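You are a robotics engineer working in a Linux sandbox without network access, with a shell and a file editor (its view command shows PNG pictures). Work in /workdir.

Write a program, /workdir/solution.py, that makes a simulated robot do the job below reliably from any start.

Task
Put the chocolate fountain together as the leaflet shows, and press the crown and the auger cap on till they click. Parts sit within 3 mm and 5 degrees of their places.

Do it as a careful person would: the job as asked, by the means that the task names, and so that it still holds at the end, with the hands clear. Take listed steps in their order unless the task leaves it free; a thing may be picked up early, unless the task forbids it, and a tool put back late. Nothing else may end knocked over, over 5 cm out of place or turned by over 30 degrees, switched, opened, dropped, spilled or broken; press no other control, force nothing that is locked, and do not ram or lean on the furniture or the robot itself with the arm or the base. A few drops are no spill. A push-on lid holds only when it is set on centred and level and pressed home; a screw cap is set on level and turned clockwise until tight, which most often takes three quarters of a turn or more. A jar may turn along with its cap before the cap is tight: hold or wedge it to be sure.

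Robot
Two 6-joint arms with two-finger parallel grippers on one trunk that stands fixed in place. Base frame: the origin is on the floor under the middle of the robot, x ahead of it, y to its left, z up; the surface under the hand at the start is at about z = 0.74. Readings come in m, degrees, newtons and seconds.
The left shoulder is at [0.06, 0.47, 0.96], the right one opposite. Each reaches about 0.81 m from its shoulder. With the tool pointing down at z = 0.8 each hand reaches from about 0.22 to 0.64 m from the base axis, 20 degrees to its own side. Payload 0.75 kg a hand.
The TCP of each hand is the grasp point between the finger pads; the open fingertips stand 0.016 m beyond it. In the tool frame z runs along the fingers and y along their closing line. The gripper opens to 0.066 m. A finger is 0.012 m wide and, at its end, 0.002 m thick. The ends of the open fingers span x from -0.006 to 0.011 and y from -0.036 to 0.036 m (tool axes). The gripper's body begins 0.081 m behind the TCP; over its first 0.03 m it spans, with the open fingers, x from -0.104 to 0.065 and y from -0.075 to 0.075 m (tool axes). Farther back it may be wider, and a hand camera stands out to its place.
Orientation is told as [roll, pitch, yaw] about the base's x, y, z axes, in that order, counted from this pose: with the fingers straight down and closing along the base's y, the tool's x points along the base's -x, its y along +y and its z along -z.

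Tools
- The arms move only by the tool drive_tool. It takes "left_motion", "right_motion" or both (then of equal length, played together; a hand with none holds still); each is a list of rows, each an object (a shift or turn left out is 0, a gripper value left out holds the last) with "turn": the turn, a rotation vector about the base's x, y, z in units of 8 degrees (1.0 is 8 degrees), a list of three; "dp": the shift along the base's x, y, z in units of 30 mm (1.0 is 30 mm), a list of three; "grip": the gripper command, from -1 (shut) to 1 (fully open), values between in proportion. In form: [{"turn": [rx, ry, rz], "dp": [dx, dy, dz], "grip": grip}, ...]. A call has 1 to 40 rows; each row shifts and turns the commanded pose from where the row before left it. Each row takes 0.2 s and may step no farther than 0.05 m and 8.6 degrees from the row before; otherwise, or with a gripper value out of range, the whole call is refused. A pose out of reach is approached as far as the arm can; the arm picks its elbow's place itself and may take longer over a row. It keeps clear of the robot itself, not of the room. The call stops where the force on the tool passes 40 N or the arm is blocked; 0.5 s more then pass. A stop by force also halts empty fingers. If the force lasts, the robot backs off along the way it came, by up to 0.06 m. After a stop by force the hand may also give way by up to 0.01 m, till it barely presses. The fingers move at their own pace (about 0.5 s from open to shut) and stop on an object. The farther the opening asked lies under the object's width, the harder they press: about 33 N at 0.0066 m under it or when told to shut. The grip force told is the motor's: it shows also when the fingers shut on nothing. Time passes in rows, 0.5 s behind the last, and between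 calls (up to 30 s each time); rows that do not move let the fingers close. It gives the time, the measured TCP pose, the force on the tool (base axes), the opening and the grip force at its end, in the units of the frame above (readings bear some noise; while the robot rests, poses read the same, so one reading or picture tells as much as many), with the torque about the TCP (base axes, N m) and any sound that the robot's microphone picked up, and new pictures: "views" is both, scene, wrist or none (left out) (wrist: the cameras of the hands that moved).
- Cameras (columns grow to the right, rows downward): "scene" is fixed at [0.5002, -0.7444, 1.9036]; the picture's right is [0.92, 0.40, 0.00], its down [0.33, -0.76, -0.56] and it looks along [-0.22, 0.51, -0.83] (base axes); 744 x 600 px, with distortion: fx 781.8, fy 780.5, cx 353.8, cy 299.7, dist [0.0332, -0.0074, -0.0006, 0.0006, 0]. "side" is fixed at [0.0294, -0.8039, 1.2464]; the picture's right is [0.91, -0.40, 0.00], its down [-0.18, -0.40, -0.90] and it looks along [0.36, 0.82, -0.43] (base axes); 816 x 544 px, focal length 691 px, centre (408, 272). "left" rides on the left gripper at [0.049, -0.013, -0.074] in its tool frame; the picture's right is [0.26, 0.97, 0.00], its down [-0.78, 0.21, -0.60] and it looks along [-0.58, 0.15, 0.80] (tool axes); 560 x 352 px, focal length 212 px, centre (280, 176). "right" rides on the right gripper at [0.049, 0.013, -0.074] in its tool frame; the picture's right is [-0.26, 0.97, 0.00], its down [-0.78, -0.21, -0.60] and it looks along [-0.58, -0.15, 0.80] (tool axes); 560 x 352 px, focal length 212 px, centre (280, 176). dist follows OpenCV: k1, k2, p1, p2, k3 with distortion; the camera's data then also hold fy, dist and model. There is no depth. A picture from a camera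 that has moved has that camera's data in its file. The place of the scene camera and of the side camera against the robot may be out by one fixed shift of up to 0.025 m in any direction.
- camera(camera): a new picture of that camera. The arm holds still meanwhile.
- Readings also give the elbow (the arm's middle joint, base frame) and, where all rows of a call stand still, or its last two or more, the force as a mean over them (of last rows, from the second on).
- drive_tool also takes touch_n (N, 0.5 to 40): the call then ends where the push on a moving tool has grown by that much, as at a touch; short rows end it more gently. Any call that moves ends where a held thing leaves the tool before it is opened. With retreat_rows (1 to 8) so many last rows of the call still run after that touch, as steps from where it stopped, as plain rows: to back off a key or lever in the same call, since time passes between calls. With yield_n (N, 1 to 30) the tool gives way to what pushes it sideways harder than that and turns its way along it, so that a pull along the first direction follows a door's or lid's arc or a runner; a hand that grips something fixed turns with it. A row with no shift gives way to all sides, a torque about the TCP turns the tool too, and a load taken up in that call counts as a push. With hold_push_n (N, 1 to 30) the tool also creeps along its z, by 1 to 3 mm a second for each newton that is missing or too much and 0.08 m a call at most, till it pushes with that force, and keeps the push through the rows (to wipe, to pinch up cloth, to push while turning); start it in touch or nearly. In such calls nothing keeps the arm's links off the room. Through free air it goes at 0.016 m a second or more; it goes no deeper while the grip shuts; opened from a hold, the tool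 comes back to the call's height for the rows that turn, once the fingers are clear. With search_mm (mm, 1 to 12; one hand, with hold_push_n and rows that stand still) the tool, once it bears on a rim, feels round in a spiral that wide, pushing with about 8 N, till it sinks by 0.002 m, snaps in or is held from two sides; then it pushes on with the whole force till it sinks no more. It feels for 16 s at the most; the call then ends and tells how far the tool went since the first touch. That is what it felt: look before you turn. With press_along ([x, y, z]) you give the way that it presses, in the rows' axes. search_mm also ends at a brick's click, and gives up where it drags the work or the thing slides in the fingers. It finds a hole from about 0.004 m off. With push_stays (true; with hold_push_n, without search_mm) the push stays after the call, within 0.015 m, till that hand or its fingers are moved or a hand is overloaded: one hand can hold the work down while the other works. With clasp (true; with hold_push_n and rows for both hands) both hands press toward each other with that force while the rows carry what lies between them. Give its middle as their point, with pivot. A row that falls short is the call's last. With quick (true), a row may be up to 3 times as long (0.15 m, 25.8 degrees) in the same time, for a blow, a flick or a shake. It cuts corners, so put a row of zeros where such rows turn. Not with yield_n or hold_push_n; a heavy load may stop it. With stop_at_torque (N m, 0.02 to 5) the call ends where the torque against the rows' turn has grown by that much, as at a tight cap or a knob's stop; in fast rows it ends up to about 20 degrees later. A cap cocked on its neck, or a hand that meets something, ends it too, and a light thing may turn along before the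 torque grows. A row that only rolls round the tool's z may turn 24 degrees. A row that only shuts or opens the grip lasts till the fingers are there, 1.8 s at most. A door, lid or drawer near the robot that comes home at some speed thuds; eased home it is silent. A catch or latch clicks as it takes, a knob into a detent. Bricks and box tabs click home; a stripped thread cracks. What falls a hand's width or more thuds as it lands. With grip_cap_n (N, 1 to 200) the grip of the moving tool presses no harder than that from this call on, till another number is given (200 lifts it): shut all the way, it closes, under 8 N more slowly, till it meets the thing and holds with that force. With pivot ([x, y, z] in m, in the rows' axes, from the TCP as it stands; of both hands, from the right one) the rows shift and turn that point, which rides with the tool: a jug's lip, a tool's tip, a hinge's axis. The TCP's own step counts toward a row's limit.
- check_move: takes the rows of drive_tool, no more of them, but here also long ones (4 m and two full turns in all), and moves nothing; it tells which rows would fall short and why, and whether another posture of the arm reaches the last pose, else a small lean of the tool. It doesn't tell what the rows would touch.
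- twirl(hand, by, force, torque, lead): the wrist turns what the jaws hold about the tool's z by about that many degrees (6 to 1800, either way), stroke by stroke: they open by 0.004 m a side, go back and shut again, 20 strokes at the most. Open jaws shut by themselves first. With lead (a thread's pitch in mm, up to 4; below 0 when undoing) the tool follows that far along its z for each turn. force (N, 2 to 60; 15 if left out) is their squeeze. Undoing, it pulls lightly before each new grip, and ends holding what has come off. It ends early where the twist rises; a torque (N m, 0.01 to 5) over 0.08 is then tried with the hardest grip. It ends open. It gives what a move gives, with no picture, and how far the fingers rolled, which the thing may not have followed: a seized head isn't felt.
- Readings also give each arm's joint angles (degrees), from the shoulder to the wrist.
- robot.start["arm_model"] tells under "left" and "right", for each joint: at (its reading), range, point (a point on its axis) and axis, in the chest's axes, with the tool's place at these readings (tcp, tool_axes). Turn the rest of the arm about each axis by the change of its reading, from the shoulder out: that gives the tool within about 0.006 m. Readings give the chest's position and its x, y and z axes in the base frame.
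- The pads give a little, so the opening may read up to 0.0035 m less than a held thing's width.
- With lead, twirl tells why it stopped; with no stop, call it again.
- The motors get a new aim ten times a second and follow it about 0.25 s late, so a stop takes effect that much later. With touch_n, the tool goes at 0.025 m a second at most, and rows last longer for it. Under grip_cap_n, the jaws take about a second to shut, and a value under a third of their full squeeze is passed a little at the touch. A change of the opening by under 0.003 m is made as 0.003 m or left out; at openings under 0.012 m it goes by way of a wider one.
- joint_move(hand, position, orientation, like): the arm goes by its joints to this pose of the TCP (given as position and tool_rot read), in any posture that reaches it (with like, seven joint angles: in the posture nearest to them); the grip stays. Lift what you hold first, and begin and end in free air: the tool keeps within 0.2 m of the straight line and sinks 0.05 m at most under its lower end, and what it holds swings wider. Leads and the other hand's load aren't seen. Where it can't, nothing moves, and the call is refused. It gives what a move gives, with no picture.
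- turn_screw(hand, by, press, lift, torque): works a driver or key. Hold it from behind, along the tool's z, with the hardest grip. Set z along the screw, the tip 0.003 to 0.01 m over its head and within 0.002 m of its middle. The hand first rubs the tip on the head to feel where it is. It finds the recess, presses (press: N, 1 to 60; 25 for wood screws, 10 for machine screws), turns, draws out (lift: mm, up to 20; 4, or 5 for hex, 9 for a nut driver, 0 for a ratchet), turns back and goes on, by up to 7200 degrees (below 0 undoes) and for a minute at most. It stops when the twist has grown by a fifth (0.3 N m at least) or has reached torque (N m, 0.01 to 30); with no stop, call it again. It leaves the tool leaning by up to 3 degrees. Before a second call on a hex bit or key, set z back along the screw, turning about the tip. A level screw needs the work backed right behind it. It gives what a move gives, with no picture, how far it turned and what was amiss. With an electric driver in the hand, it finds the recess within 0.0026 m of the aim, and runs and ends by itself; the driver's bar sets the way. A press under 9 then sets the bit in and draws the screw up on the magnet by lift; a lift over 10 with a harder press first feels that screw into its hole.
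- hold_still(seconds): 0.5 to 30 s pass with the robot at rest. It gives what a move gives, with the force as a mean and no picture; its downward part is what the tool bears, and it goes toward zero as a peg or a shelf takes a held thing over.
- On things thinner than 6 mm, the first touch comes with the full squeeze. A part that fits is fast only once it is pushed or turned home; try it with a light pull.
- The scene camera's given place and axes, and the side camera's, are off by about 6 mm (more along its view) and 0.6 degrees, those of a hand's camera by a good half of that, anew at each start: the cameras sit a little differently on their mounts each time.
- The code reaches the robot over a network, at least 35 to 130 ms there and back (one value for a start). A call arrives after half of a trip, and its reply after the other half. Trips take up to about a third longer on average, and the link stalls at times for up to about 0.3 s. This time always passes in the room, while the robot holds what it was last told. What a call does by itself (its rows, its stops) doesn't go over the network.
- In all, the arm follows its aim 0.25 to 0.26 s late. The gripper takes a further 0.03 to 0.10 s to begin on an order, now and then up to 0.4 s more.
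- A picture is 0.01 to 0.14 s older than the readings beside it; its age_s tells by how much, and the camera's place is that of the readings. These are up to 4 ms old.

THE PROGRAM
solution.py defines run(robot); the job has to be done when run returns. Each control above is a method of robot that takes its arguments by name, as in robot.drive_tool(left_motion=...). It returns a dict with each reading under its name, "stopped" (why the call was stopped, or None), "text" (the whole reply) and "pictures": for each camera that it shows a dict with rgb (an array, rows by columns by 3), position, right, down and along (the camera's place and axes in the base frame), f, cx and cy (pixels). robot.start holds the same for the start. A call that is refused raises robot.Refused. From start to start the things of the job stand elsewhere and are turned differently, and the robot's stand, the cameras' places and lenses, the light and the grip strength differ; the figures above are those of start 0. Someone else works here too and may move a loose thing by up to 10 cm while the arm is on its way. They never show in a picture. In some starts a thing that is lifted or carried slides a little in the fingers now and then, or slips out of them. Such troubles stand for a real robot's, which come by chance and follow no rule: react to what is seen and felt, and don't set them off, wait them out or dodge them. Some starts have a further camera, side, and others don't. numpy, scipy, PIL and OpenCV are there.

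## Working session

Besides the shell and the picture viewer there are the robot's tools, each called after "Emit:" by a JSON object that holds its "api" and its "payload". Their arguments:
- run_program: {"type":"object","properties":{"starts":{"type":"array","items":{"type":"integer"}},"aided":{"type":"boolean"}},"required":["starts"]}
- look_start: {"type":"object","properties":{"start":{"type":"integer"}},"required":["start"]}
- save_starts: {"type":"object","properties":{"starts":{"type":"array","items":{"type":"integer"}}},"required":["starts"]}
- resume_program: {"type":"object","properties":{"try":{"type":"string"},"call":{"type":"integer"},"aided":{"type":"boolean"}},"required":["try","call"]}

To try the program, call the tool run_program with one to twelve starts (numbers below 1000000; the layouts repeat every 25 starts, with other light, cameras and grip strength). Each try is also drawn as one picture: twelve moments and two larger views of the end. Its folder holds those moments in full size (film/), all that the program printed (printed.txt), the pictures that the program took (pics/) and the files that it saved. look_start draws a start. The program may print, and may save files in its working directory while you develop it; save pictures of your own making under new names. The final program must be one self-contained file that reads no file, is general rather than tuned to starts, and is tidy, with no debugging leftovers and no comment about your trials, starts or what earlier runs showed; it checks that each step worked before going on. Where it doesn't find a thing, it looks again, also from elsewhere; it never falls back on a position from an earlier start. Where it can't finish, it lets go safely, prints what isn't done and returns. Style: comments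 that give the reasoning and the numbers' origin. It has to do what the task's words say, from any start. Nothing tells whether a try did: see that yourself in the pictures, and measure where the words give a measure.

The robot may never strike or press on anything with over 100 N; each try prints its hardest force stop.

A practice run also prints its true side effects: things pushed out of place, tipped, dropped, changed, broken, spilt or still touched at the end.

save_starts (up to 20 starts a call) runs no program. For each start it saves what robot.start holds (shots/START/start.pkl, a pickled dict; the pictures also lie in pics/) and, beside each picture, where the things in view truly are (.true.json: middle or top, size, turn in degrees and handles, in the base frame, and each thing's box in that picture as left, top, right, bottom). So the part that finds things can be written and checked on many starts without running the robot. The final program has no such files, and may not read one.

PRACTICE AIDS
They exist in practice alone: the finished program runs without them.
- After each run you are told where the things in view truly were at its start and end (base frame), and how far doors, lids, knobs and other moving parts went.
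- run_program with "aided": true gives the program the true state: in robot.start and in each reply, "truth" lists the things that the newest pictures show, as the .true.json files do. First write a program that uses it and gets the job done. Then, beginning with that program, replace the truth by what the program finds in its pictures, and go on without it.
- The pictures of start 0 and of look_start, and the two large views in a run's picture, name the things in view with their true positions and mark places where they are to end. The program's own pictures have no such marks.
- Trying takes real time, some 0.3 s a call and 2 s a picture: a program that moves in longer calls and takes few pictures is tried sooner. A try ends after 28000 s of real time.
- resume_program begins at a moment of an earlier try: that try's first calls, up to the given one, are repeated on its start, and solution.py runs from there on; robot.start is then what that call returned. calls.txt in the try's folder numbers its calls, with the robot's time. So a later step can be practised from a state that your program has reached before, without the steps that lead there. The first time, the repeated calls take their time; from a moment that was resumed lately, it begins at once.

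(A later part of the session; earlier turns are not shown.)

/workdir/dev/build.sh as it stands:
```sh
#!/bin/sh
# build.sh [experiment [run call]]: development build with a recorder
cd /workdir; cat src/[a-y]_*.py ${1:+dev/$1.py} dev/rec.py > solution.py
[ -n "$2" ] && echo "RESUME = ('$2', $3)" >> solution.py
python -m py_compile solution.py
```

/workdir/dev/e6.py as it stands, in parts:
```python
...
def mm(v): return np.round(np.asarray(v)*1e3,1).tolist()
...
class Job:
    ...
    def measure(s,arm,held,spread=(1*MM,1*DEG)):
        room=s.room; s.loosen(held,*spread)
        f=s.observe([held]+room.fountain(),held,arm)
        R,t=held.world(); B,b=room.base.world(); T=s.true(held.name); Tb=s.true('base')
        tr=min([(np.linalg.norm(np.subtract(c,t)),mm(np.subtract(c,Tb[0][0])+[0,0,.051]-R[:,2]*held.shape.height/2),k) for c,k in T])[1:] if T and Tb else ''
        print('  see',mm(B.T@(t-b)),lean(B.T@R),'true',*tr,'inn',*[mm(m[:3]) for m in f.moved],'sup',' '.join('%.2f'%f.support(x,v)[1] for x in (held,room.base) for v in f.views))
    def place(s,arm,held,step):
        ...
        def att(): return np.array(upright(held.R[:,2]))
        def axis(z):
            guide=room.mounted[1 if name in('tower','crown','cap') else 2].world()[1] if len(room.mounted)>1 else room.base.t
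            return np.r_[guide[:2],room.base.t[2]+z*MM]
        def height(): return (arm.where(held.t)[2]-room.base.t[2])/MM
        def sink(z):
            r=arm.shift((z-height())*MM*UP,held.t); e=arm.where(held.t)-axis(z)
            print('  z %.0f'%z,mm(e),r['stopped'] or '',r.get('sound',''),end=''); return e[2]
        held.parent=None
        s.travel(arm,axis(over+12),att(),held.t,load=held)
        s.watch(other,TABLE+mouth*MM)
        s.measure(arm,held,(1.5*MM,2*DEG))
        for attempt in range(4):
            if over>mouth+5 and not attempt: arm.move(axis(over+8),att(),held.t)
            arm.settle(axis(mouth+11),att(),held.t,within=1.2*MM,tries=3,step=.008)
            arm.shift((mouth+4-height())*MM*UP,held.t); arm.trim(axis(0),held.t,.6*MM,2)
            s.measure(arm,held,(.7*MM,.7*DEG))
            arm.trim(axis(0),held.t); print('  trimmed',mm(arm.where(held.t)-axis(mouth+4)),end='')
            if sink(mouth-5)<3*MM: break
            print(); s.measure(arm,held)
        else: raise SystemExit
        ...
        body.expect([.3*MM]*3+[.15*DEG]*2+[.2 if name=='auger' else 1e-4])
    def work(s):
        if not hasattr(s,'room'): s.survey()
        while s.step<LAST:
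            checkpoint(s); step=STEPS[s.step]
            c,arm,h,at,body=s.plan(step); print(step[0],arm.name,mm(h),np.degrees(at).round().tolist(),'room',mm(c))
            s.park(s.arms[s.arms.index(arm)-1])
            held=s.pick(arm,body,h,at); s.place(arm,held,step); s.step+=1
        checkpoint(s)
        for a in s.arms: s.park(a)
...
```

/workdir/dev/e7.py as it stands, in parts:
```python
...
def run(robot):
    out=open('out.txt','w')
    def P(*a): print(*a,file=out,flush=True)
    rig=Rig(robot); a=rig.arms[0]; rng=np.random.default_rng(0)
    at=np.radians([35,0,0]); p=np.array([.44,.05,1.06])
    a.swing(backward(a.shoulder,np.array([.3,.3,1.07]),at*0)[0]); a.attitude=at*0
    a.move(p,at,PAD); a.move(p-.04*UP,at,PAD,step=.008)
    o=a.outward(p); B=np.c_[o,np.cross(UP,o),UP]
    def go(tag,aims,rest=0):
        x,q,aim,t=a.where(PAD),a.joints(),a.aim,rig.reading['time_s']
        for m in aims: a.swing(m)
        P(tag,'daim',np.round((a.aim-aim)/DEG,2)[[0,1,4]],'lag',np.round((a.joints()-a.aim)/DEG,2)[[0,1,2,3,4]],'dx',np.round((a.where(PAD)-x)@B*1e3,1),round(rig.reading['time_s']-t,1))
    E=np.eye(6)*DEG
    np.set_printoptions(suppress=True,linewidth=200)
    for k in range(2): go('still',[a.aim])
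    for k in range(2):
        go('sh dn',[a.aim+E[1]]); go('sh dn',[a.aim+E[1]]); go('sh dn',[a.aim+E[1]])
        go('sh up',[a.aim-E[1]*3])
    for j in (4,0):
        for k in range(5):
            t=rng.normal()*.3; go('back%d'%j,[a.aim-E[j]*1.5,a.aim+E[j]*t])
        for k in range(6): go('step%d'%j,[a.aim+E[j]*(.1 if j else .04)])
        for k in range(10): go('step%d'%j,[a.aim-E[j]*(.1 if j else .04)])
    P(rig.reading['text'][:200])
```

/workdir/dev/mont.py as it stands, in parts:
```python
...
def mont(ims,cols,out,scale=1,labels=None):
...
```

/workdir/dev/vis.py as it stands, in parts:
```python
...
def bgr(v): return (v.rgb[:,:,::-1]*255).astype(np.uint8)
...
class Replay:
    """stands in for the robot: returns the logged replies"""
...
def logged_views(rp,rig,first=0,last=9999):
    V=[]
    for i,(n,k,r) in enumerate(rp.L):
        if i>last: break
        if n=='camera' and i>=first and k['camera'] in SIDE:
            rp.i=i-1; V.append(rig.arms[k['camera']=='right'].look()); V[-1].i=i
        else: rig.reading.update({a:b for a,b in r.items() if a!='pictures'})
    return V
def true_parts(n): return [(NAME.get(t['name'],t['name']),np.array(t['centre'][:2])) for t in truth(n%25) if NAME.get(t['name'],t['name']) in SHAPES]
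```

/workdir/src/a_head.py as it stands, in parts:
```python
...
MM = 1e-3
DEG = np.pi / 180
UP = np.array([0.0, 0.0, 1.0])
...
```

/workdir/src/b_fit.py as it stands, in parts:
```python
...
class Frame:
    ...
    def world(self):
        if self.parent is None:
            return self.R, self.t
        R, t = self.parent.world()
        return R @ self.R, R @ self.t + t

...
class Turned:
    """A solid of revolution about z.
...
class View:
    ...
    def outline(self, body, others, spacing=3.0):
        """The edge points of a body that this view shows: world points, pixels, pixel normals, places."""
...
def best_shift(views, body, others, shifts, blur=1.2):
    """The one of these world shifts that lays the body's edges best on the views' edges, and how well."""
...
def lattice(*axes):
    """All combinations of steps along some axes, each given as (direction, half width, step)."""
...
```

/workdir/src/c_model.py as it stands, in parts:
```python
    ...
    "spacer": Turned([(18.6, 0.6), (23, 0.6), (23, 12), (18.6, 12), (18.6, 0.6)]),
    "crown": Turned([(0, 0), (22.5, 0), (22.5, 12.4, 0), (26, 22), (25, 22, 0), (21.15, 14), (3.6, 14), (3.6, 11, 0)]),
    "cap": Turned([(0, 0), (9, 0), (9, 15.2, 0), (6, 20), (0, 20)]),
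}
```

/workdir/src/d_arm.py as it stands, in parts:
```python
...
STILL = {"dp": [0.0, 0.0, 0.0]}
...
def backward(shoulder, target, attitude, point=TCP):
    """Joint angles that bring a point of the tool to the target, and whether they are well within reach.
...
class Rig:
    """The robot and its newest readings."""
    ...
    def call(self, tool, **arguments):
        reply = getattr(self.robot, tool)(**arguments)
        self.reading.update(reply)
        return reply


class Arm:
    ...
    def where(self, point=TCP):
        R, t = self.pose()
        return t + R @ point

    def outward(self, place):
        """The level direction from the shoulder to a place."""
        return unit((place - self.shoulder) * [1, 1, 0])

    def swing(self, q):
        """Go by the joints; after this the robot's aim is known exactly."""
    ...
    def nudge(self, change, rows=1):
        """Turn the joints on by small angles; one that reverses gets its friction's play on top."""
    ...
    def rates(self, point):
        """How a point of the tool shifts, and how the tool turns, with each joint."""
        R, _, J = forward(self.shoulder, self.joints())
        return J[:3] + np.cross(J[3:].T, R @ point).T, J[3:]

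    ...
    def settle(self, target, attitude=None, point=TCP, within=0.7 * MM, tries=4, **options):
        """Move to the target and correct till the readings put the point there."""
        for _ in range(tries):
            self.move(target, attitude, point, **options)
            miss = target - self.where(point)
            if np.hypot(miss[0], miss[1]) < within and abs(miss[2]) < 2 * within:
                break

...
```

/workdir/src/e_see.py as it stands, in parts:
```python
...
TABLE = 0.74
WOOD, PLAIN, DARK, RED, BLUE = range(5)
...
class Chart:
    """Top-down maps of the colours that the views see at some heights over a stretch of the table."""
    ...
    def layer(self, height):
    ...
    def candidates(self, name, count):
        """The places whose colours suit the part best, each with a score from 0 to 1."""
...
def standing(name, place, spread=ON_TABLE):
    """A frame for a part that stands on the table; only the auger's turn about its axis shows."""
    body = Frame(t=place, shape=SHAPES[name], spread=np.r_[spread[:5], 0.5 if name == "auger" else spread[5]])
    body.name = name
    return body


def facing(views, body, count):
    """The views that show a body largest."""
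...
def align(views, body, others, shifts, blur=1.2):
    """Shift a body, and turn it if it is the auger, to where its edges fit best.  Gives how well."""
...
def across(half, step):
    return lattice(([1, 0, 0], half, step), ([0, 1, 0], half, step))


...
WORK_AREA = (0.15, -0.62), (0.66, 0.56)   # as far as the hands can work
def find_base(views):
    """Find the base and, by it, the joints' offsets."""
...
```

```bash
cd /workdir && python - <<'EOF'
s=open('src/c_model.py').read()
s=s.replace('''Turned([(0, 0), (22.5, 0), (22.5, 12.4, 0), (26, 22), (25, 22, 0), (21.15, 14), (3.6, 14), (3.6, 11, 0)]),''','''Turned([(0, 0), (22.55, 0), (22.55, 13.2, 0), (26.95, 22), (25.4, 22, 0), (21.15, 14.1), (3.75, 14.1),
                     (3.75, 11, 0)]),''').replace("(9, 15.2, 0)","(9, 15.3, 0)")
open('src/c_model.py','w').write(s)
e=open('dev/e5.py').read()
i=e.index("        for attempt in range(4):"); j=e.index("    def work(s):")
e=e[:i]+'''        np.set_printoptions(suppress=True,linewidth=200)
        o=arm.outward(room.base.t); B=np.c_[o,np.cross(UP,o),UP]
        tip=lambda: (lambda R,t: t+R[:,2]*.178)(*room.mounted[1].world())
        def arc(): d=arm.rates(held.t)[0][:,1]; return d/-d[2], -1/d[2]
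        def miss():
            p=arm.where(held.t); d,_=arc(); return p+d*(p[2]-tip()[2])-tip()
        def dip(by): return arm.nudge(np.eye(6)[1]*arc()[1]*by,1+int(abs(by)/.005))
        def state(): return mm((arm.where(held.t)-tip())@B)
        def aimat(off,within):
            for k in range(7):
                m=miss()-off
                if np.linalg.norm(m[:2])<within: break
                S=arm.rates(held.t)[0]; d,_=arc(); S=S+np.outer(d,S[2])
                A=np.vstack([S[:2][:,[3,4]],.005*np.eye(2)]); c=np.linalg.lstsq(A,np.r_[-m[:2],0,0],rcond=None)[0]
                arm.nudge(np.r_[0,0,0,np.clip(c,-1.2*DEG,1.2*DEG),0])
                if arm.where(held.t)[2]-tip()[2]<1.5*MM: dip(-4*MM)
            return k
        arm.settle(axis(mouth+8),att(),held.t,within=1.2*MM,tries=2,step=.008); s.measure(arm,held)
        for n in range(16):
            h=arm.where(held.t)[2]-tip()[2]
            for k in range(3):
                if h<3*MM: dip(h-6*MM); h=arm.where(held.t)[2]-tip()[2]
            k=aimat(np.zeros(3),.45*MM); print(n,'trims',k,'hover',state(),'miss',mm(miss()@B)[:2],end=' ')
            dip(arm.where(held.t)[2]-tip()[2]+4*MM); print('->',state(),end=' ')
            if arm.where(held.t)[2]-tip()[2]>-2*MM: dip(3*MM); print('->',state(),end=' ')
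            print()
            if n%5==0: s.measure(arm,held,(.5*MM,.5*DEG))
        for off in ([2,0],[0,2],[-2,0]):
            arm.swing(backward(arm.shoulder,axis(mouth+25),att(),held.t)[0]) if off!=[2,0] else None
            arm.settle(axis(mouth+8),att(),held.t,within=1.2*MM,tries=2,step=.008); s.measure(arm,held)
            aimat(B[:,:2]@off*MM,.6*MM); dip(arm.where(held.t)[2]-tip()[2]+1*MM); print('rest',state())
            r=s.rig.call('drive_tool',**{arm.name+'_motion':[dict(STILL)]*2},hold_push_n=5,search_mm=4,press_along=[0,0,-1])
            print('search',state(),r['time_s'],r['stopped'],r[arm.name+'_force'],r['text'].split('\\n')[-1][:150]); s.measure(arm,held)
            s.rig.call('drive_tool',**{arm.name+'_motion':[{'dp':[0,0,.3]}]*8}); print('up',state())
        raise SystemExit
'''+e[j:].replace('LAST=8','LAST=10')
open('dev/e6.py','w').write(e)
EOF
sh dev/build.sh e6 013_start16 442
```

```text
(no output)
```

Emit:
{"api": "resume_program", "payload": {"try": "013_start16", "call": 442, "aided": true}}

```text
start 16: the program ran to its end; ended at 799 s after 207 calls; force stops 0; side effects: cf tip is still touched; picture: runs/017_start16/film.png
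truly, at the start (base frame, m): fountain base middle [0.485, 0.05, 0.791], turned -90.0 degrees; auger bearing middle [0.353, 0.127, 0.744], turned 108.0 degrees; fountain auger middle [0.519, 0.207, 0.829], turned -80.0 degrees; fountain tower middle [0.425, 0.414, 0.824], turned -177.0 degrees; large tier middle [0.529, -0.161, 0.755], turned -84.0 degrees; tier spacer middle [0.48, 0.28, 0.746], turned 10.0 degrees; medium tier middle [0.362, -0.247, 0.755], turned -75.0 degrees; tier spacer middle [0.329, -0.137, 0.746], turned 72.0 degrees; small tier middle [0.358, 0.32, 0.755], turned 148.0 degrees; fountain crown middle [0.444, -0.37, 0.751], turned -73.0 degrees; auger cap middle [0.335, -0.002, 0.75], turned -110.0 degrees; leaflet middle [0.676, 0.265, 0.873], turned 90.0 degrees; leaflet middle [0.714, -0.181, 0.873], turned -88.0 degrees
truly, at the end (base frame, m): fountain base middle [0.485, 0.05, 0.791], turned -90.0 degrees; fountain auger middle [0.485, 0.049, 0.915], turned -89.0 degrees; fountain tower middle [0.485, 0.049, 0.89], turned 145.0 degrees; large tier middle [0.485, 0.049, 0.861], turned -62.0 degrees; tier spacer middle [0.485, 0.049, 0.882], turned -8.0 degrees; medium tier middle [0.485, 0.049, 0.903], turned -57.0 degrees; tier spacer middle [0.485, 0.049, 0.924], turned 93.0 degrees; small tier middle [0.485, 0.048, 0.945], turned 128.0 degrees; fountain crown middle [0.485, 0.049, 0.975], turned -30.0 degrees; auger cap middle [0.488, 0.051, 1.058], turned -101.0 degrees; leaflet middle [0.676, 0.265, 0.873], turned 90.0 degrees; leaflet middle [0.714, -0.181, 0.873], turned -88.0 degrees
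.3] -> [3.6, -1.2, 0.5] -> [4.2, -1.2, 0.5] 
10 trims 6 hover [-1.5, -0.0, 5.9] miss [-1.0, -0.0] -> [-0.8, 0.4, -10.1] 
  see [0.3, 0.9, 254.5] [1.7, -2.1] true [0.7, 0.4, 253.0] 4 inn [0.3, 0.1, 0.4] [0.1, -0.1, -0.1] sup 0.89 0.74 0.39 0.00
11 trims 3 hover [-0.7, -0.3, 8.3] miss [0.0, -0.3] -> [3.1, 0.2, -5.3] 
12 trims 6 hover [0.9, -0.3, 8.8] miss [1.6, -0.3] -> [2.8, 0.1, -5.1] 
13 trims 6 hover [-0.9, -0.7, 6.4] miss [-0.4, -0.7] -> [1.5, -1.0, -8.0] 
14 trims 2 hover [-0.8, 0.0, 10.0] miss [0.2, 0.0] -> [3.6, -0.5, -7.1] 
15 trims 2 hover [-0.6, -0.4, 7.2] miss [0.1, -0.4] -> [3.6, -0.9, 1.2] -> [3.8, -1.2, 1.1] 
  see [1.7, -3.4, 265.2] [0.7, -0.3] true [1.9, -4.0, 264.0] 2 inn [-0.1, 0.1, -0.0] [0.0, 0.0, 0.1] sup 0.91 0.71 0.00 0.00
  see [1.5, -1.2, 270.8] [-0.2, -0.2] true [2.0, -2.0, 269.0] 1 inn [-0.0, 0.1, 0.1] [-0.0, -0.0, 0.0] sup 0.79 0.73 0.00 0.00
rest [-0.5, -1.2, -8.3]
search [3.0, 0.3, -9.7] 741.0 None [-6.8, 4.7, 7.2] chest axes: [[1.0, 0.0, 0.0002], [0.0, 1.0, 0.0], [-0.0002, 0.0, 1.0]]
  see [1.8, -1.2, 253.8] [-0.2, -0.0] true [3.0, -2.0, 253.0] 1 inn [-0.4, -0.0, -0.6] [-0.1, 0.1, -0.1] sup 0.86 0.70 0.01 0.00
up [0.0, 0.9, 45.1]
  see [2.4, 0.1, 272.6] [-0.3, 0.2] true [3.1, -0.0, 271.0] 1 inn [0.3, -0.0, 0.7] [0.1, -0.1, 0.1] sup 0.82 0.72 0.00 0.00
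rest [2.2, 1.6, 1.2]
search [4.4, 3.3, 1.1] 765.9 None [-1.5, 2.9, 8.7] chest axes: [[1.0, 0.0, 0.0002], [0.0, 1.0, 0.0], [-0.0002, 0.0, 1.0]]
  see [4.6, -0.5, 264.9] [-0.2, 0.5] true [5.0, -1.1, 264.0] 1 inn [-0.3, -0.0, -0.3] [-0.1, 0.1, -0.0] sup 0.88 0.71 0.00 0.00
up [-0.1, 3.1, 56.5]
  see [2.0, 0.4, 272.0] [-0.5, 0.0] true [2.1, -0.0, 271.0] 1 inn [0.2, -0.0, 0.5] [0.1, -0.1, 0.0] sup 0.83 0.69 0.00 0.00
rest [-0.7, -0.6, -6.4]
search [2.7, 0.9, -9.5] 796.4 None [-5.4, 4.8, 8.6] chest axes: [[1.0, 0.0, 0.0002], [0.0, 1.0, 0.0], [-0.0002, 0.0, 1.0]]
  see [1.9, -0.6, 253.8] [0.5, -0.3] true [2.9, -2.0, 253.0] 2 inn [-0.3, 0.1, -0.8] [-0.1, 0.1, -0.1] sup 0.86 0.67 0.23 0.00
up [-0.6, 2.5, 44.4]
Traceback (most recent call last):
  File "solution.py", line 1284, in run
    r.first = RESUME[1]; load_state('/workdir/runs/%s/state_%d.pkl' % RESUME, r).work()
                         ~~~~~~~~~~~~~~~~~~~~~~~~~~~~~~~~~~~~~~~~~~~~~~~~~~~~~~~~~~~~^^
  File "solution.py", line 1232, in work
    held=s.pick(arm,body,h,at); s.place(arm,held,step); s.step+=1
                                ~~~~~~~^^^^^^^^^^^^^^^
  File "solution.py", line 1225, in place
    raise SystemExit
SystemExit
```

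```bash
cd /workdir && cat runs/017_start16/printed.txt | head -32
```

```text
[call 442] cap left 12.0 [35.0, 0.0, 0.0] room 25.5
  hover: moved [2.6, -1.3, -0.2] score 0.67 support 0.87 [([0.335, -0.002, 0.75], 0)]
  miss [-0.3, 0.7, -0.9] width 16.8 32.8
  in hand: shift [-0.7, 0.5, 0.5] support 0.89 lean [-1.2, 1.2] width 16.8 [([0.335, 0.0, 0.792], 0)]
  see [-0.0, 1.5, 277.6] [0.1, 0.3] true [-0.0, 0.9, 277.0] 1 inn [-0.3, -0.0, 0.9] [-0.2, 0.3, 0.2] sup 0.85 0.71 0.00 0.00
  see [1.6, 0.3, 271.8] [-0.0, -0.1] true [2.0, 0.0, 271.0] 2 inn [-0.0, 0.2, 0.2] [-0.1, -0.1, -0.3] sup 0.83 0.73 0.66 0.00
0 trims 6 hover [1.2, 0.6, 14.4] miss [2.6, 0.6] -> [4.2, 0.5, 0.9] -> [5.7, 0.3, 1.0] 
  see [4.0, -3.2, 265.0] [0.3, -0.0] true [3.9, -4.0, 264.0] 2 inn [-0.2, 0.1, 0.0] [-0.1, 0.0, -0.0] sup 0.90 0.74 0.00 0.00
1 trims 5 hover [-0.8, 0.1, 8.6] miss [-0.0, 0.1] -> [2.2, -0.2, -9.0] 
2 trims 6 hover [-2.1, 1.0, 8.0] miss [-1.4, 1.0] -> [-1.5, 0.6, 1.3] -> [-1.0, 1.0, 1.1] 
3 trims 5 hover [-0.6, -0.2, 8.8] miss [0.1, -0.2] -> [2.8, -0.7, 0.8] -> [3.5, -0.8, 0.8] 
4 trims 5 hover [-0.9, -0.1, 5.6] miss [-0.4, -0.1] -> [-0.7, 0.8, -8.4] 
5 trims 6 hover [0.0, 0.9, 13.8] miss [1.3, 0.9] -> [4.5, 1.1, 0.7] -> [5.7, 1.4, 0.9] 
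  see [4.9, -2.4, 264.9] [-0.1, -0.7] true [5.0, -2.9, 264.0] 2 inn [-0.2, 0.1, -0.1] [-0.2, 0.1, -0.1] sup 0.89 0.72 0.00 0.00
6 trims 6 hover [-3.4, 0.1, 5.3] miss [-2.9, 0.1] -> [-0.9, -0.0, 0.8] -> [0.5, -0.1, 0.8] 
7 trims 6 hover [1.5, -0.3, 12.5] miss [2.7, -0.3] -> [3.2, -0.1, 0.6] -> [4.6, -0.3, 0.5] 
8 trims 3 hover [-0.6, -0.4, 4.9] miss [-0.2, -0.4] -> [1.4, -0.8, -4.7] 
9 trims 6 hover [0.4, -1.3, 8.6] miss [1.1, -1.3] -> [3.6, -1.2, 0.5] -> [4.2, -1.2, 0.5] 
10 trims 6 hover [-1.5, -0.0, 5.9] miss [-1.0, -0.0] -> [-0.8, 0.4, -10.1] 
  see [0.3, 0.9, 254.5] [1.7, -2.1] true [0.7, 0.4, 253.0] 4 inn [0.3, 0.1, 0.4] [0.1, -0.1, -0.1] sup 0.89 0.74 0.39 0.00
11 trims 3 hover [-0.7, -0.3, 8.3] miss [0.0, -0.3] -> [3.1, 0.2, -5.3] 
12 trims 6 hover [0.9, -0.3, 8.8] miss [1.6, -0.3] -> [2.8, 0.1, -5.1] 
13 trims 6 hover [-0.9, -0.7, 6.4] miss [-0.4, -0.7] -> [1.5, -1.0, -8.0] 
14 trims 2 hover [-0.8, 0.0, 10.0] miss [0.2, 0.0] -> [3.6, -0.5, -7.1] 
15 trims 2 hover [-0.6, -0.4, 7.2] miss [0.1, -0.4] -> [3.6, -0.9, 1.2] -> [3.8, -1.2, 1.1] 
  see [1.7, -3.4, 265.2] [0.7, -0.3] true [1.9, -4.0, 264.0] 2 inn [-0.1, 0.1, -0.0] [0.0, 0.0, 0.1] sup 0.91 0.71 0.00 0.00
  see [1.5, -1.2, 270.8] [-0.2, -0.2] true [2.0, -2.0, 269.0] 1 inn [-0.0, 0.1, 0.1] [-0.0, -0.0, 0.0] sup 0.79 0.73 0.00 0.00
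rest [-0.5, -1.2, -8.3]
search [3.0, 0.3, -9.7] 741.0 None [-6.8, 4.7, 7.2] chest axes: [[1.0, 0.0, 0.0002], [0.0, 1.0, 0.0], [-0.0002, 0.0, 1.0]]
  see [1.8, -1.2, 253.8] [-0.2, -0.0] true [3.0, -2.0, 253.0] 1 inn [-0.4, -0.0, -0.6] [-0.1, 0.1, -0.1] sup 0.86 0.70 0.01 0.00
up [0.0, 0.9, 45.1]
  see [2.4, 0.1, 272.6] [-0.3, 0.2] true [3.1, -0.0, 271.0] 1 inn [0.3, -0.0, 0.7] [0.1, -0.1, 0.1] sup 0.82 0.72 0.00 0.00
```

```bash
cd /workdir/dev && cat vis.py det1.py mont.py zoom.py; cat e3.py e4.py; cat plan1.py
```

```text
import sys,glob,pickle,json,os
sys.path.insert(0,'/workdir/dev')
for f in sorted(glob.glob('/workdir/src/[a-y]_*.py')): exec(compile(open(f).read(),f,'exec'))
import explib as X
from zoom import zoom
from mont import mont
np.set_printoptions(suppress=True,linewidth=200)
def shot(s): return pickle.load(open(f'/workdir/shots/{s}/start.pkl','rb'))
def truth(s):
    th={}
    for p in glob.glob(f'/workdir/shots/{s}/pics/*.true.json'):
        for t in json.load(open(p))['things']: th[(t['name'],tuple(t['centre']))]=t
    return list(th.values())
def bgr(v): return (v.rgb[:,:,::-1]*255).astype(np.uint8)
def overlay(fit,view,s=3,box=None,gamma=.8,bodies=None,pad=12):
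    d=[];P=[]
    for m in fit.matches:
        if m['view'] is view and (bodies is None or m['body'] in bodies):
            ok=m['clear']*np.exp(-(m.get('rest',m['offset'])/.8)**2)
            px=m['pixels']
            d+=[(p,(0,255,0) if o>.5 else (0,255,255) if o>.15 else (0,0,255)) for p,o in zip(px,ok)]; P.append(px)
    if box is None:
        if not P: return np.zeros((10,10,3),np.uint8)
        P=np.vstack(P); box=np.r_[np.maximum(P.min(0)-pad,0),np.minimum(P.max(0)+pad,view.size)].astype(int)
    if s>20: s=min(8,s/max(box[2]-box[0],box[3]-box[1]))
    return zoom(bgr(view),*box,s,gamma,0,d)
def nominal_mount(h):
    s=X.SG[h]; t=np.array([.0485,s*.013,-.0743]); z=unit(np.array([-.577,-s*.153,.802])); x=np.array([-s*.256,.967,0]); x=unit(x-z*(x@z))
    return np.c_[x,np.cross(z,x),z],t
def schur(fit,shape_jac,P,width=.7,reach=1.5):
    """normal equations of extra parameters with the fit's poses eliminated"""
    fit.match(reach)
    J=np.vstack([fit.jacobian(m) for m in fit.matches]); S=np.vstack([shape_jac(m) for m in fit.matches])
    o=np.concatenate([m['offset'] for m in fit.matches]); w=np.concatenate([m['clear'] for m in fit.matches])/(1+(o/width)**2)**2
    prior=block_diag(*[f.weight for f in fit.free]); pull=-prior@np.concatenate([f.offset() for f in fit.free])
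    A=prior+J.T@(w[:,None]*J); B=J.T@(w[:,None]*S); Ai=np.linalg.inv(A)
    for m in fit.matches: m['rest']=m['offset']
    return S.T@(w[:,None]*S)-B.T@Ai@B, S.T@(w*o)-B.T@Ai@(pull+J.T@(w*o))
def calib_mount(st,h):
    tool=Frame(); m=Frame(*nominal_mount(h),parent=tool,spread=[.0035]*3+[.004]*3); v=View(st['pictures'][h],m); w=st[h+'_grip_width']
    both=Frame(parent=tool,shape=Block(FINGER_BLADE,np.vstack([(FINGER_LINES+[0,w*500,0])*[1,k,1] for k in (-1,1)])))
    sh,sc=best_shift([v],both,[],lattice(([1,0,0],.011,.001),([0,1,0],.011,.001),([0,0,1],.009,.003)),2.0); m.t=m.t-sh
    Fit([v],[both],reaches=(6,4,3,2,1.5)); return m.R,m.t
class Run:
    def __init__(s,name):
        s.L=pickle.load(open(glob.glob(f'/workdir/runs/{name}*/log.pkl')[0],'rb')); s.m={h:calib_mount(s.L[0][2],h) for h in SIDE}
        s.truth=s.L[0][2].get('truth')
        s.pics=[(i,h) for i,l in enumerate(s.L) for h in SIDE if h in l[2].get('pictures',{})]
    def view(s,i,h,spread=[.01]*3+[.08]*3):
        r=s.L[i][2]; tool=Frame(X.rpy2R(r[h+'_tool_rot']),r[h+'_position'],spread=spread)
        v=View(r['pictures'][h],Frame(*s.m[h],parent=tool)); v.tool=tool; v.fingers=fingers(tool,r[h+'_grip_width']); v.r=r
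        return v
NAME={'fountain base':'base','auger bearing':'bearing','fountain auger':'auger','fountain tower':'tower','tier spacer':'spacer','fountain crown':'crown','auger cap':'cap'}
def unpack(r):
    r=dict(r)
    if r.get('pictures'): r['pictures']={k:dict(p,rgb=cv2.imdecode(p['rgb'],1)) for k,p in r['pictures'].items()}
    return r
class Replay:
    """stands in for the robot: returns the logged replies"""
    Refused=RuntimeError
    def __init__(s,name):
        s.dir=sorted(glob.glob(f'/workdir/runs/{name}'))[-1]; s.L=pickle.load(open(s.dir+'/log.pkl','rb')); s.start=unpack(s.L[0][2]); s.i=0; s.n=int(s.dir.split('start')[1])
    def __getattr__(s,n):
        def f(**k):
            s.i+=1
            if s.i>=len(s.L) or s.L[s.i][0]!=n: raise StopIteration(f'replay diverged at {s.i}: {n}')
            return unpack(s.L[s.i][2])
        return f
def logged_views(rp,rig,first=0,last=9999):
    V=[]
    for i,(n,k,r) in enumerate(rp.L):
        if i>last: break
        if n=='camera' and i>=first and k['camera'] in SIDE:
            rp.i=i-1; V.append(rig.arms[k['camera']=='right'].look()); V[-1].i=i
        else: rig.reading.update({a:b for a,b in r.items() if a!='pictures'})
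    return V
def true_parts(n): return [(NAME.get(t['name'],t['name']),np.array(t['centre'][:2])) for t in truth(n%25) if NAME.get(t['name'],t['name']) in SHAPES]
from vis import *
import time
ORDER=['bearing','auger','tower','large tier','spacer','medium tier','spacer','small tier','crown','cap']
for name in sys.argv[1:]:
    rp=Replay(name); rig=Rig(rp); V=logged_views(rp,rig); t0=time.time(); T=true_parts(rp.n)
    base=find_base(V); t1=time.time()
    if base is None: print(name,'NO BASE'); continue
    o1=[a.offset/DEG for a in rig.arms]
    P=find_parts(V,ORDER,[base]); t2=time.time()
    f=calibrate(V,[base]+P,(3,2,1.5))
    def err(b): return min(np.linalg.norm(b.t[:2]-c) for n,c in T if n==b.name)*1e3
    print(name,len(P),'t %.1f %.1f %.1f'%(t1-t0,t2-t1,time.time()-t2),'base %.1f'%err(base),' '.join('%s %.1f(%.2f %.2f %.2f)'%(b.name[:3],err(b),b.colour,b.edges,f.support(b)[1]) for b in P))
    print('    ',np.round(o1,1).ravel(),np.round([a.offset/DEG for a in rig.arms],1).ravel())
import sys,cv2,numpy as np,os
def mont(ims,cols,out,scale=1,labels=None):
    ims=[cv2.resize(i,None,fx=scale,fy=scale,interpolation=cv2.INTER_CUBIC if scale>1 else cv2.INTER_AREA) if scale!=1 else i.copy() for i in ims]
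    H=max(i.shape[0] for i in ims);W=max(i.shape[1] for i in ims)
    rows=(len(ims)+cols-1)//cols
    M=np.zeros((rows*H,cols*W,3),np.uint8)
    for k,i in enumerate(ims):
        if labels: cv2.putText(i,str(labels[k]),(4,14),0,0.5,(0,255,255),1)
        M[k//cols*H:k//cols*H+i.shape[0],k%cols*W:k%cols*W+i.shape[1]]=i
    cv2.imwrite(out,M)
if __name__=='__main__':
    cols=int(sys.argv[1]);sc=float(sys.argv[2]);fs=sys.argv[3:]
    mont([cv2.imread(f) for f in fs],cols,'/workdir/pics/m.png',sc,[os.path.basename(f) for f in fs])
import cv2,numpy as np
def zoom(im,x0,y0,x1,y1,s,gamma=1,grid=10,draw=None):
    c=im[y0:y1,x0:x1]
    if gamma!=1: c=(255*(c/255.)**gamma).astype(np.uint8)
    c=cv2.resize(c,None,fx=s,fy=s,interpolation=cv2.INTER_CUBIC)
    if grid:
        for x in range((x0//grid+1)*grid,x1,grid):
            X=int((x-x0+.5)*s); cv2.line(c,(X,0),(X,6),(0,255,255),1)
            if x%(2*grid)==0: cv2.putText(c,str(x),(X-12,18),0,.38,(0,255,255),1)
        for y in range((y0//grid+1)*grid,y1,grid):
            Y=int((y-y0+.5)*s); cv2.line(c,(0,Y),(6,Y),(0,255,255),1)
            if y%(2*grid)==0: cv2.putText(c,str(y),(8,Y+4),0,.38,(0,255,255),1)
    if draw is not None:
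        for (u,v),col in draw:
            cv2.circle(c,(int(round((u-x0+.5)*s*4-2)),int(round((v-y0+.5)*s*4-2))),4,col,-1,cv2.LINE_AA,2)
    return c
def run(robot):
    e=Exp(robot)
    try:
        h='left'
        p=[.36,.0,1.06]; R=toolR(azim(h,p),45); e.jmove(h,p,R); e.cmd[h]=(np.array(p),R); a=np.radians(azim(h,p)); u=np.array([np.cos(a),np.sin(a),0]); v=np.cross([0,0,1],u)
        def go(d,n=1,still=0,**k):
            e.cmd[h]=(e.cmd[h][0]+n*d,R); e.call('drive_tool',left_motion=[{'dp':(d/.03).tolist()}]*n+[{'dp':[0,0,0]}]*still,**k)
        for i in range(8): go(0*v)
        for i in range(15): go(.0001*v)
        for i in range(15): go(.0004*v)
        for i in range(10): go(.002*v,still=2)
        for i in range(10): go(-.0005*v,4)
        for i in range(15): go(np.array([0,0,-.001]),touch_n=8)
        for i in range(10): go(np.array([0,0,-.003]),3)
    finally:
        e.save()
def run(robot):
    rig=Rig(robot)
    def at(a,az,r,z): az=az*DEG*SIDE[a.name]; return np.r_[a.shoulder[:2]+r*np.array([np.cos(az),np.sin(az)]),z]
    for a in rig.arms: a.swing(backward(a.shoulder,at(a,15,.22,1.07),0)[0])
    for a in rig.arms:
        for az,r,z,t in ((12,.22,1.04,0),(45,.24,1.04,0),(64,.36,1.04,5),(60,.47,1.04,0),(58,.42,1.04,30),(38,.33,1.04,22),(12,.30,1.04,15)):
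            p=at(a,az,r,z); a.move(p,t*DEG); a.look(); print(((a.where()-p)*1e3).round(1),end='')
        a.move(at(a,15,.22,1.07),0); print()
from vis import *
import time
class A:
    line=Arm.line; outward=Arm.outward
    def __init__(s,n): s.name=n; s.shoulder=SHOULDER*[1,-SIDE[n],1]
arms=[A('left'),A('right')]
for k in range(5):
    p=np.array([.4,.1,.8]); at=np.random.rand(3)*[1,.3,1]; pt=np.random.rand(3)*.05; q,ok=backward(arms[0].shoulder,p,at,pt); R,t,_=forward(arms[0].shoulder,q); assert np.allclose(t+R@pt,p) and np.isclose(np.arccos(-R[2,2]),at[0])
PAD=np.array([4.3,0,11])*MM
G={'bearing':(27,[8],30,102),'auger':(27,[100,120],40,102),'tower':(36,[90,110],55,264),'large tier':(46,[25],48,264),'spacer':(46,[8.5],40,264),
'medium tier':(46,[25],40,264),'small tier':(46,[25],40,264),'crown':(52,[20],35,264),'cap':(18,[12],35,264)}
ORDER=['bearing','auger','tower','large tier','spacer','medium tier','spacer','small tier','crown','cap']
SEAT=[78,86,66,106,136,148,178,190,223,248]
def at_table(room,arm,body,h,tilt,yaw):
    p=body.t+h*UP; w=min(WIDEST,G[body.name][0]*MM+.018); at=(tilt,0,yaw)
    q,ok=backward(arm.shoulder,p,at,PAD)
    if not ok: return -1
    c=room.clearance(arm,[q],w,None,[body])
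    if c<.005: return c
    hover=p-.045*forward(arm.shoulder,q)[0][:,2]; top=np.r_[p[:2],max(1.03,p[2]+.05)]; over=np.r_[hover[:2],top[2]]
    P=[];
    for a,b in (((over,(tilt,0,0)),(over,at)),((over,at),(hover,at)),((hover,at),(p,at)),((p,at),(top,at)),((top,at),(top,(tilt,0,0)))):
        q,ok=arm.line(a,b,PAD,.03)
        if not ok: return -1
        P+=q
    return room.clearance(arm,P,w,None,[body])
def at_seat(room,arm,name,seat,h,tilt):
    p=room.base.t+(seat*MM+h)*UP; top=room.base.t+((G[name][3]+10)*MM+h)*UP; at=(tilt,0,0)
    q,ok=arm.line((top,at),(p,at),PAD,.03)
    if not ok: return -1
    me=Frame(t=p-h*UP,shape=SHAPES[name]); room.mounted.append(me)
    c=room.clearance(arm,q[-1:],G[name][0]*MM+.012,None,room.fountain()); room.mounted.pop()
    return min(c,room.clearance(arm,q,G[name][0]*MM,None,room.fountain()))
YAWS=[0,20,-20,40,-40,60,-60,80,-80]
for n in range(25):
    B=[standing(nm,np.r_[c,TABLE]) for nm,c in true_parts(n)]
    base=[b for b in B if b.name=='base'][0]; B.remove(base); room=Room(base,B); out=[]
    for name,seat in zip(ORDER,SEAT):
        S={(arm,h,t):at_seat(room,arm,name,seat,h*MM,t*DEG) for arm in arms for h in G[name][1] for t in range(G[name][2]-20,G[name][2]+21,5)}
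        opts=sorted([(abs(t-G[name][2])+abs(y)*.3,i,j,arm,h,t,y,body) for i,((arm,h,t),c) in enumerate(S.items()) if c>.008 for y in YAWS for j,body in enumerate(room.loose) if body.name==name],key=lambda o:o[0])
        best=(-9,)
        for _,_,_,arm,h,t,y,body in opts:
            c=at_table(room,arm,body,h*MM,t*DEG,y*DEG)
            if c>best[0]: best=(c,arm,h,t,y,body)
            if c>.010: break
        c,arm,h,t,y,body=best
        out.append(('%s%d/%d'%(arm.name[0],t,y))+('' if c>.01 else '**%s %.0f**'%(name[:3],c*1e3)))
        room.loose.remove(body); room.mounted.append(Frame(t=base.t+seat*MM*UP,shape=SHAPES[name]))
    print(n,' '.join(out),flush=True)
```

```bash
cd /workdir/dev && cat > t7.py <<'EOF'
from vis import *
rp=Replay('009_start6'); rig=Rig(rp); V=logged_views(rp,rig)
mont([bgr(v)[::-1,::-1] for v in V],4,'/workdir/pics/m.png',.7,[f'{i} {v.arm.name}' for i,v in enumerate(V)])
EOF
python t7.py
```

```text
(no output)
```

View /workdir/pics/m.png

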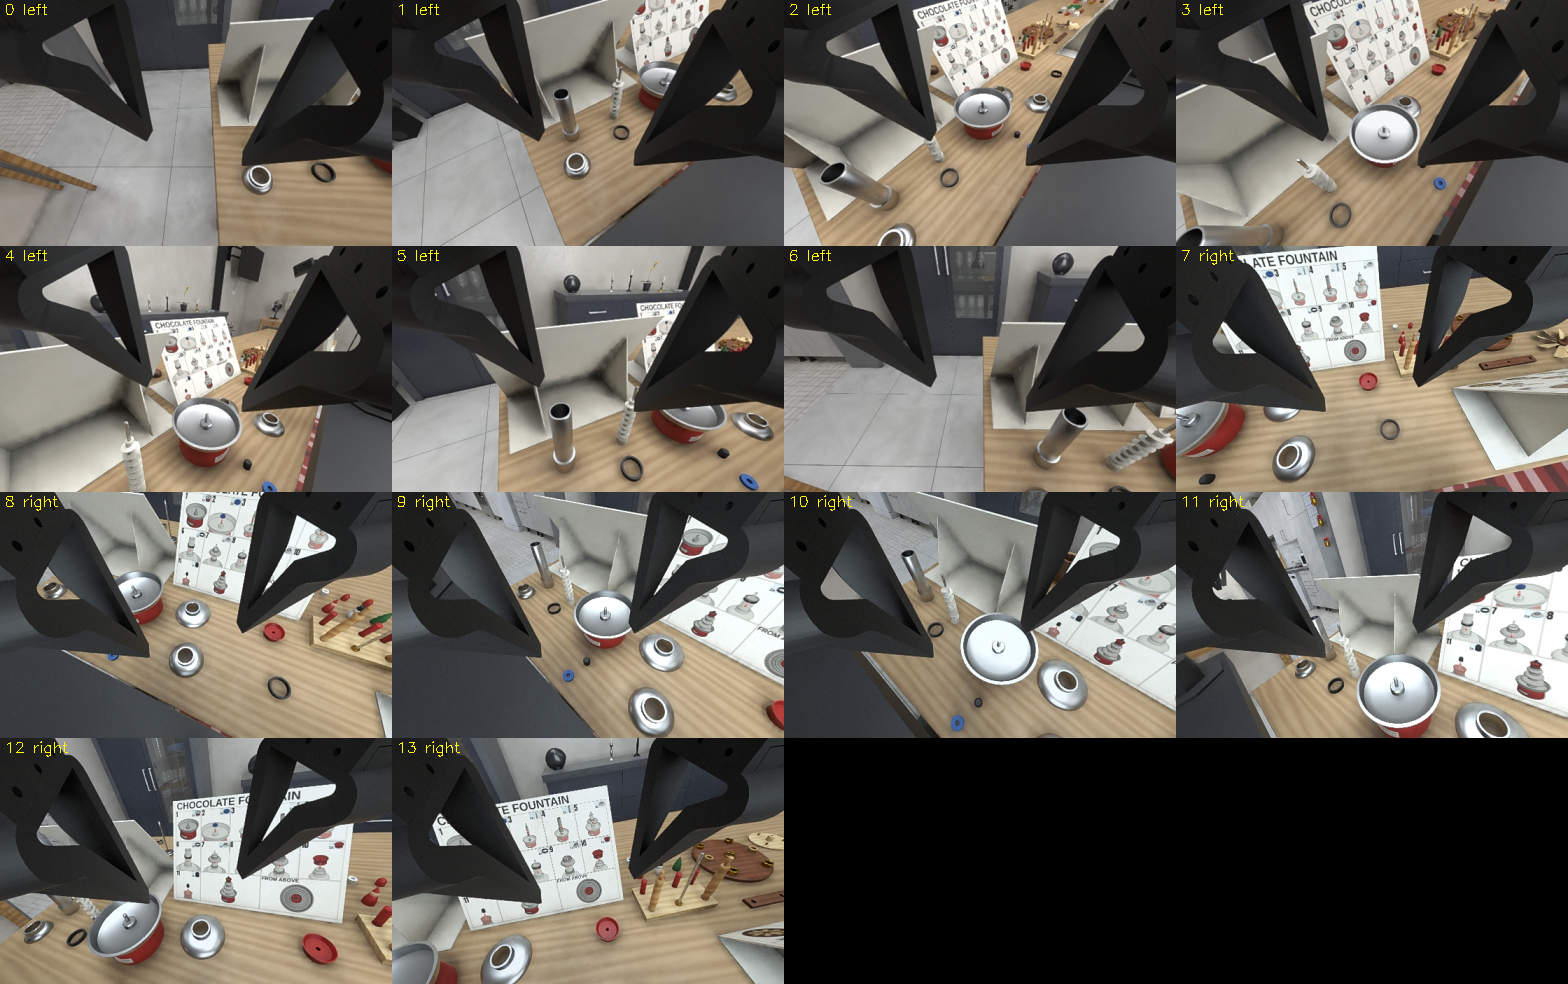

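```bash
cd /workdir/dev && cat > t7.py <<'EOF'
from vis import *
import time
def paint(c):
    return (np.clip(c[...,WOOD,None]*[60,130,170]+c[...,PLAIN,None]*[255,255,255]*(1-c[...,DARK,None]*.8)+c[...,RED,None]*[0,0,255]+c[...,BLUE,None]*[255,60,0],0,255)).astype(np.uint8)[::-1,::-1]
ims=[]
for nm in ('009_start6','008_start1','009_start11'):
    rp=Replay(nm); rig=Rig(rp); V=logged_views(rp,rig); t0=time.time()
    b=find_base(V); print(nm,b and b.t,time.time()-t0,true_parts(rp.n)[:0])
    ch=Chart(V,*WORK_AREA)
    for h in (5,40,110):
        im=np.ascontiguousarray(paint(ch.layer(h)))
        for n,c in true_parts(rp.n):
            i,j=(c-WORK_AREA[0])/ch.CELL; cv2.circle(im,(int(im.shape[1]-1-j),int(im.shape[0]-1-i)),1,(0,255,0) if n in('tower','auger') else (255,0,255),-1)
        ims.append(im)
mont(ims,3,'/workdir/pics/m.png',1.15)
EOF
python t7.py
```

```text
009_start6 [ 0.37879875 -0.03983619  0.73971415] 1.8339970111846924 []
008_start1 None 1.322732925415039 []
009_start11 [0.49190138 0.04415548 0.73969465] 1.8271112442016602 []
```

View /workdir/pics/m.png

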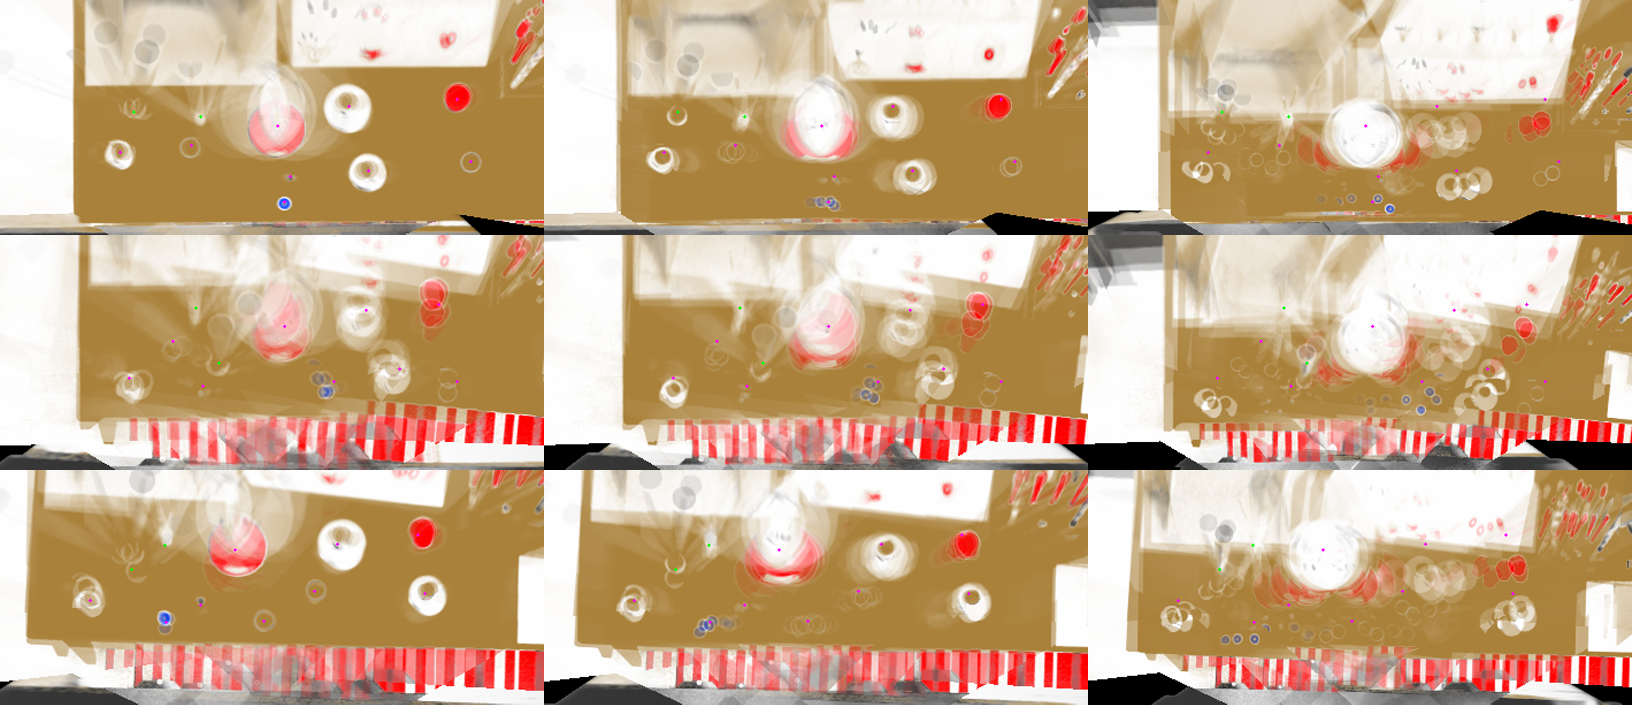

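```bash
cd /workdir/dev && cat > t7.py <<'EOF'
from vis import *
for nm in ('008_start1','009_start11'):
    rp=Replay(nm); rig=Rig(rp); views=logged_views(rp,rig)
    T=dict(true_parts(rp.n)); chart=Chart(views,*WORK_AREA)
    for place, colour in chart.candidates("base", 3):
        base = standing("base", place); sc=align(facing(views, base, 8), base, [], across(30 * MM, 3 * MM), blur=3.0); print(nm,(place[:2]-T['base']).round(3),round(colour,2),(base.t[:2]-T['base']).round(3),round(sc,2))
    base=standing('base',np.r_[T['base'],TABLE])
    for view in facing(views, base, len(views)):
        R = view.frame.world()[0]; d = np.linalg.norm(base.t - view.tool.t)
        shift, score = best_shift([view], base, [], d * lattice((R[:, 0], 0.15, 0.005), (R[:, 1], 0.15, 0.005)))
        print('   ',views.index(view),(shift@R/d).round(3),round(score,2),len(view.outline(base,[base],4)[0]))
EOF
python t7.py
```

```text
008_start1 [-0.306 -0.213] 0.58 [-0.276 -0.222] 0.17
008_start1 [-0.256  0.165] 0.54 [-0.229  0.171] 0.12
008_start1 [-0.309 -0.058] 0.52 [-0.279 -0.082] 0.11
    11 [ 0.035 -0.015 -0.   ] 0.42 245
    3 [-0.    -0.055 -0.   ] 0.49 223
    12 [ 0.01  0.06 -0.  ] 0.33 183
    4 [ 0.015 -0.045  0.   ] 0.39 230
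    10 [ 0.025 -0.015 -0.   ] 0.55 167
    2 [ 0.    -0.055 -0.   ] 0.36 214
    13 [-0.005  0.105 -0.   ] 0.22 140
    8 [-0.02  0.04  0.  ] 0.36 214
    1 [-0.005 -0.035 -0.   ] 0.25 177
    5 [-0.01  -0.015 -0.   ] 0.33 63
    6 [0.025 0.04  0.   ] 0.33 63
009_start11 [-0.002 -0.013] 0.56 [ 0.007 -0.001] 0.3
009_start11 [-0.292  0.182] 0.53 [-0.28   0.167] 0.13
009_start11 [-0.312 -0.19 ] 0.53 [-0.282 -0.16 ] 0.15
    4 [0.01 0.01 0.  ] 0.44 243
    10 [-0.015  0.035  0.   ] 0.44 194
    11 [0.005 0.035 0.   ] 0.39 227
    5 [-0.015 -0.06   0.   ] 0.38 182
    9 [-0.015  0.04   0.   ] 0.37 183
    6 [-0.035 -0.115  0.   ] 0.32 149
    1 [-0.065 -0.05  -0.   ] 0.41 211
    8 [-0.025  0.025  0.   ] 0.38 193
    3 [-0.02   0.015 -0.   ] 0.54 151
    13 [-0.04   0.015 -0.   ] 0.31 65
```

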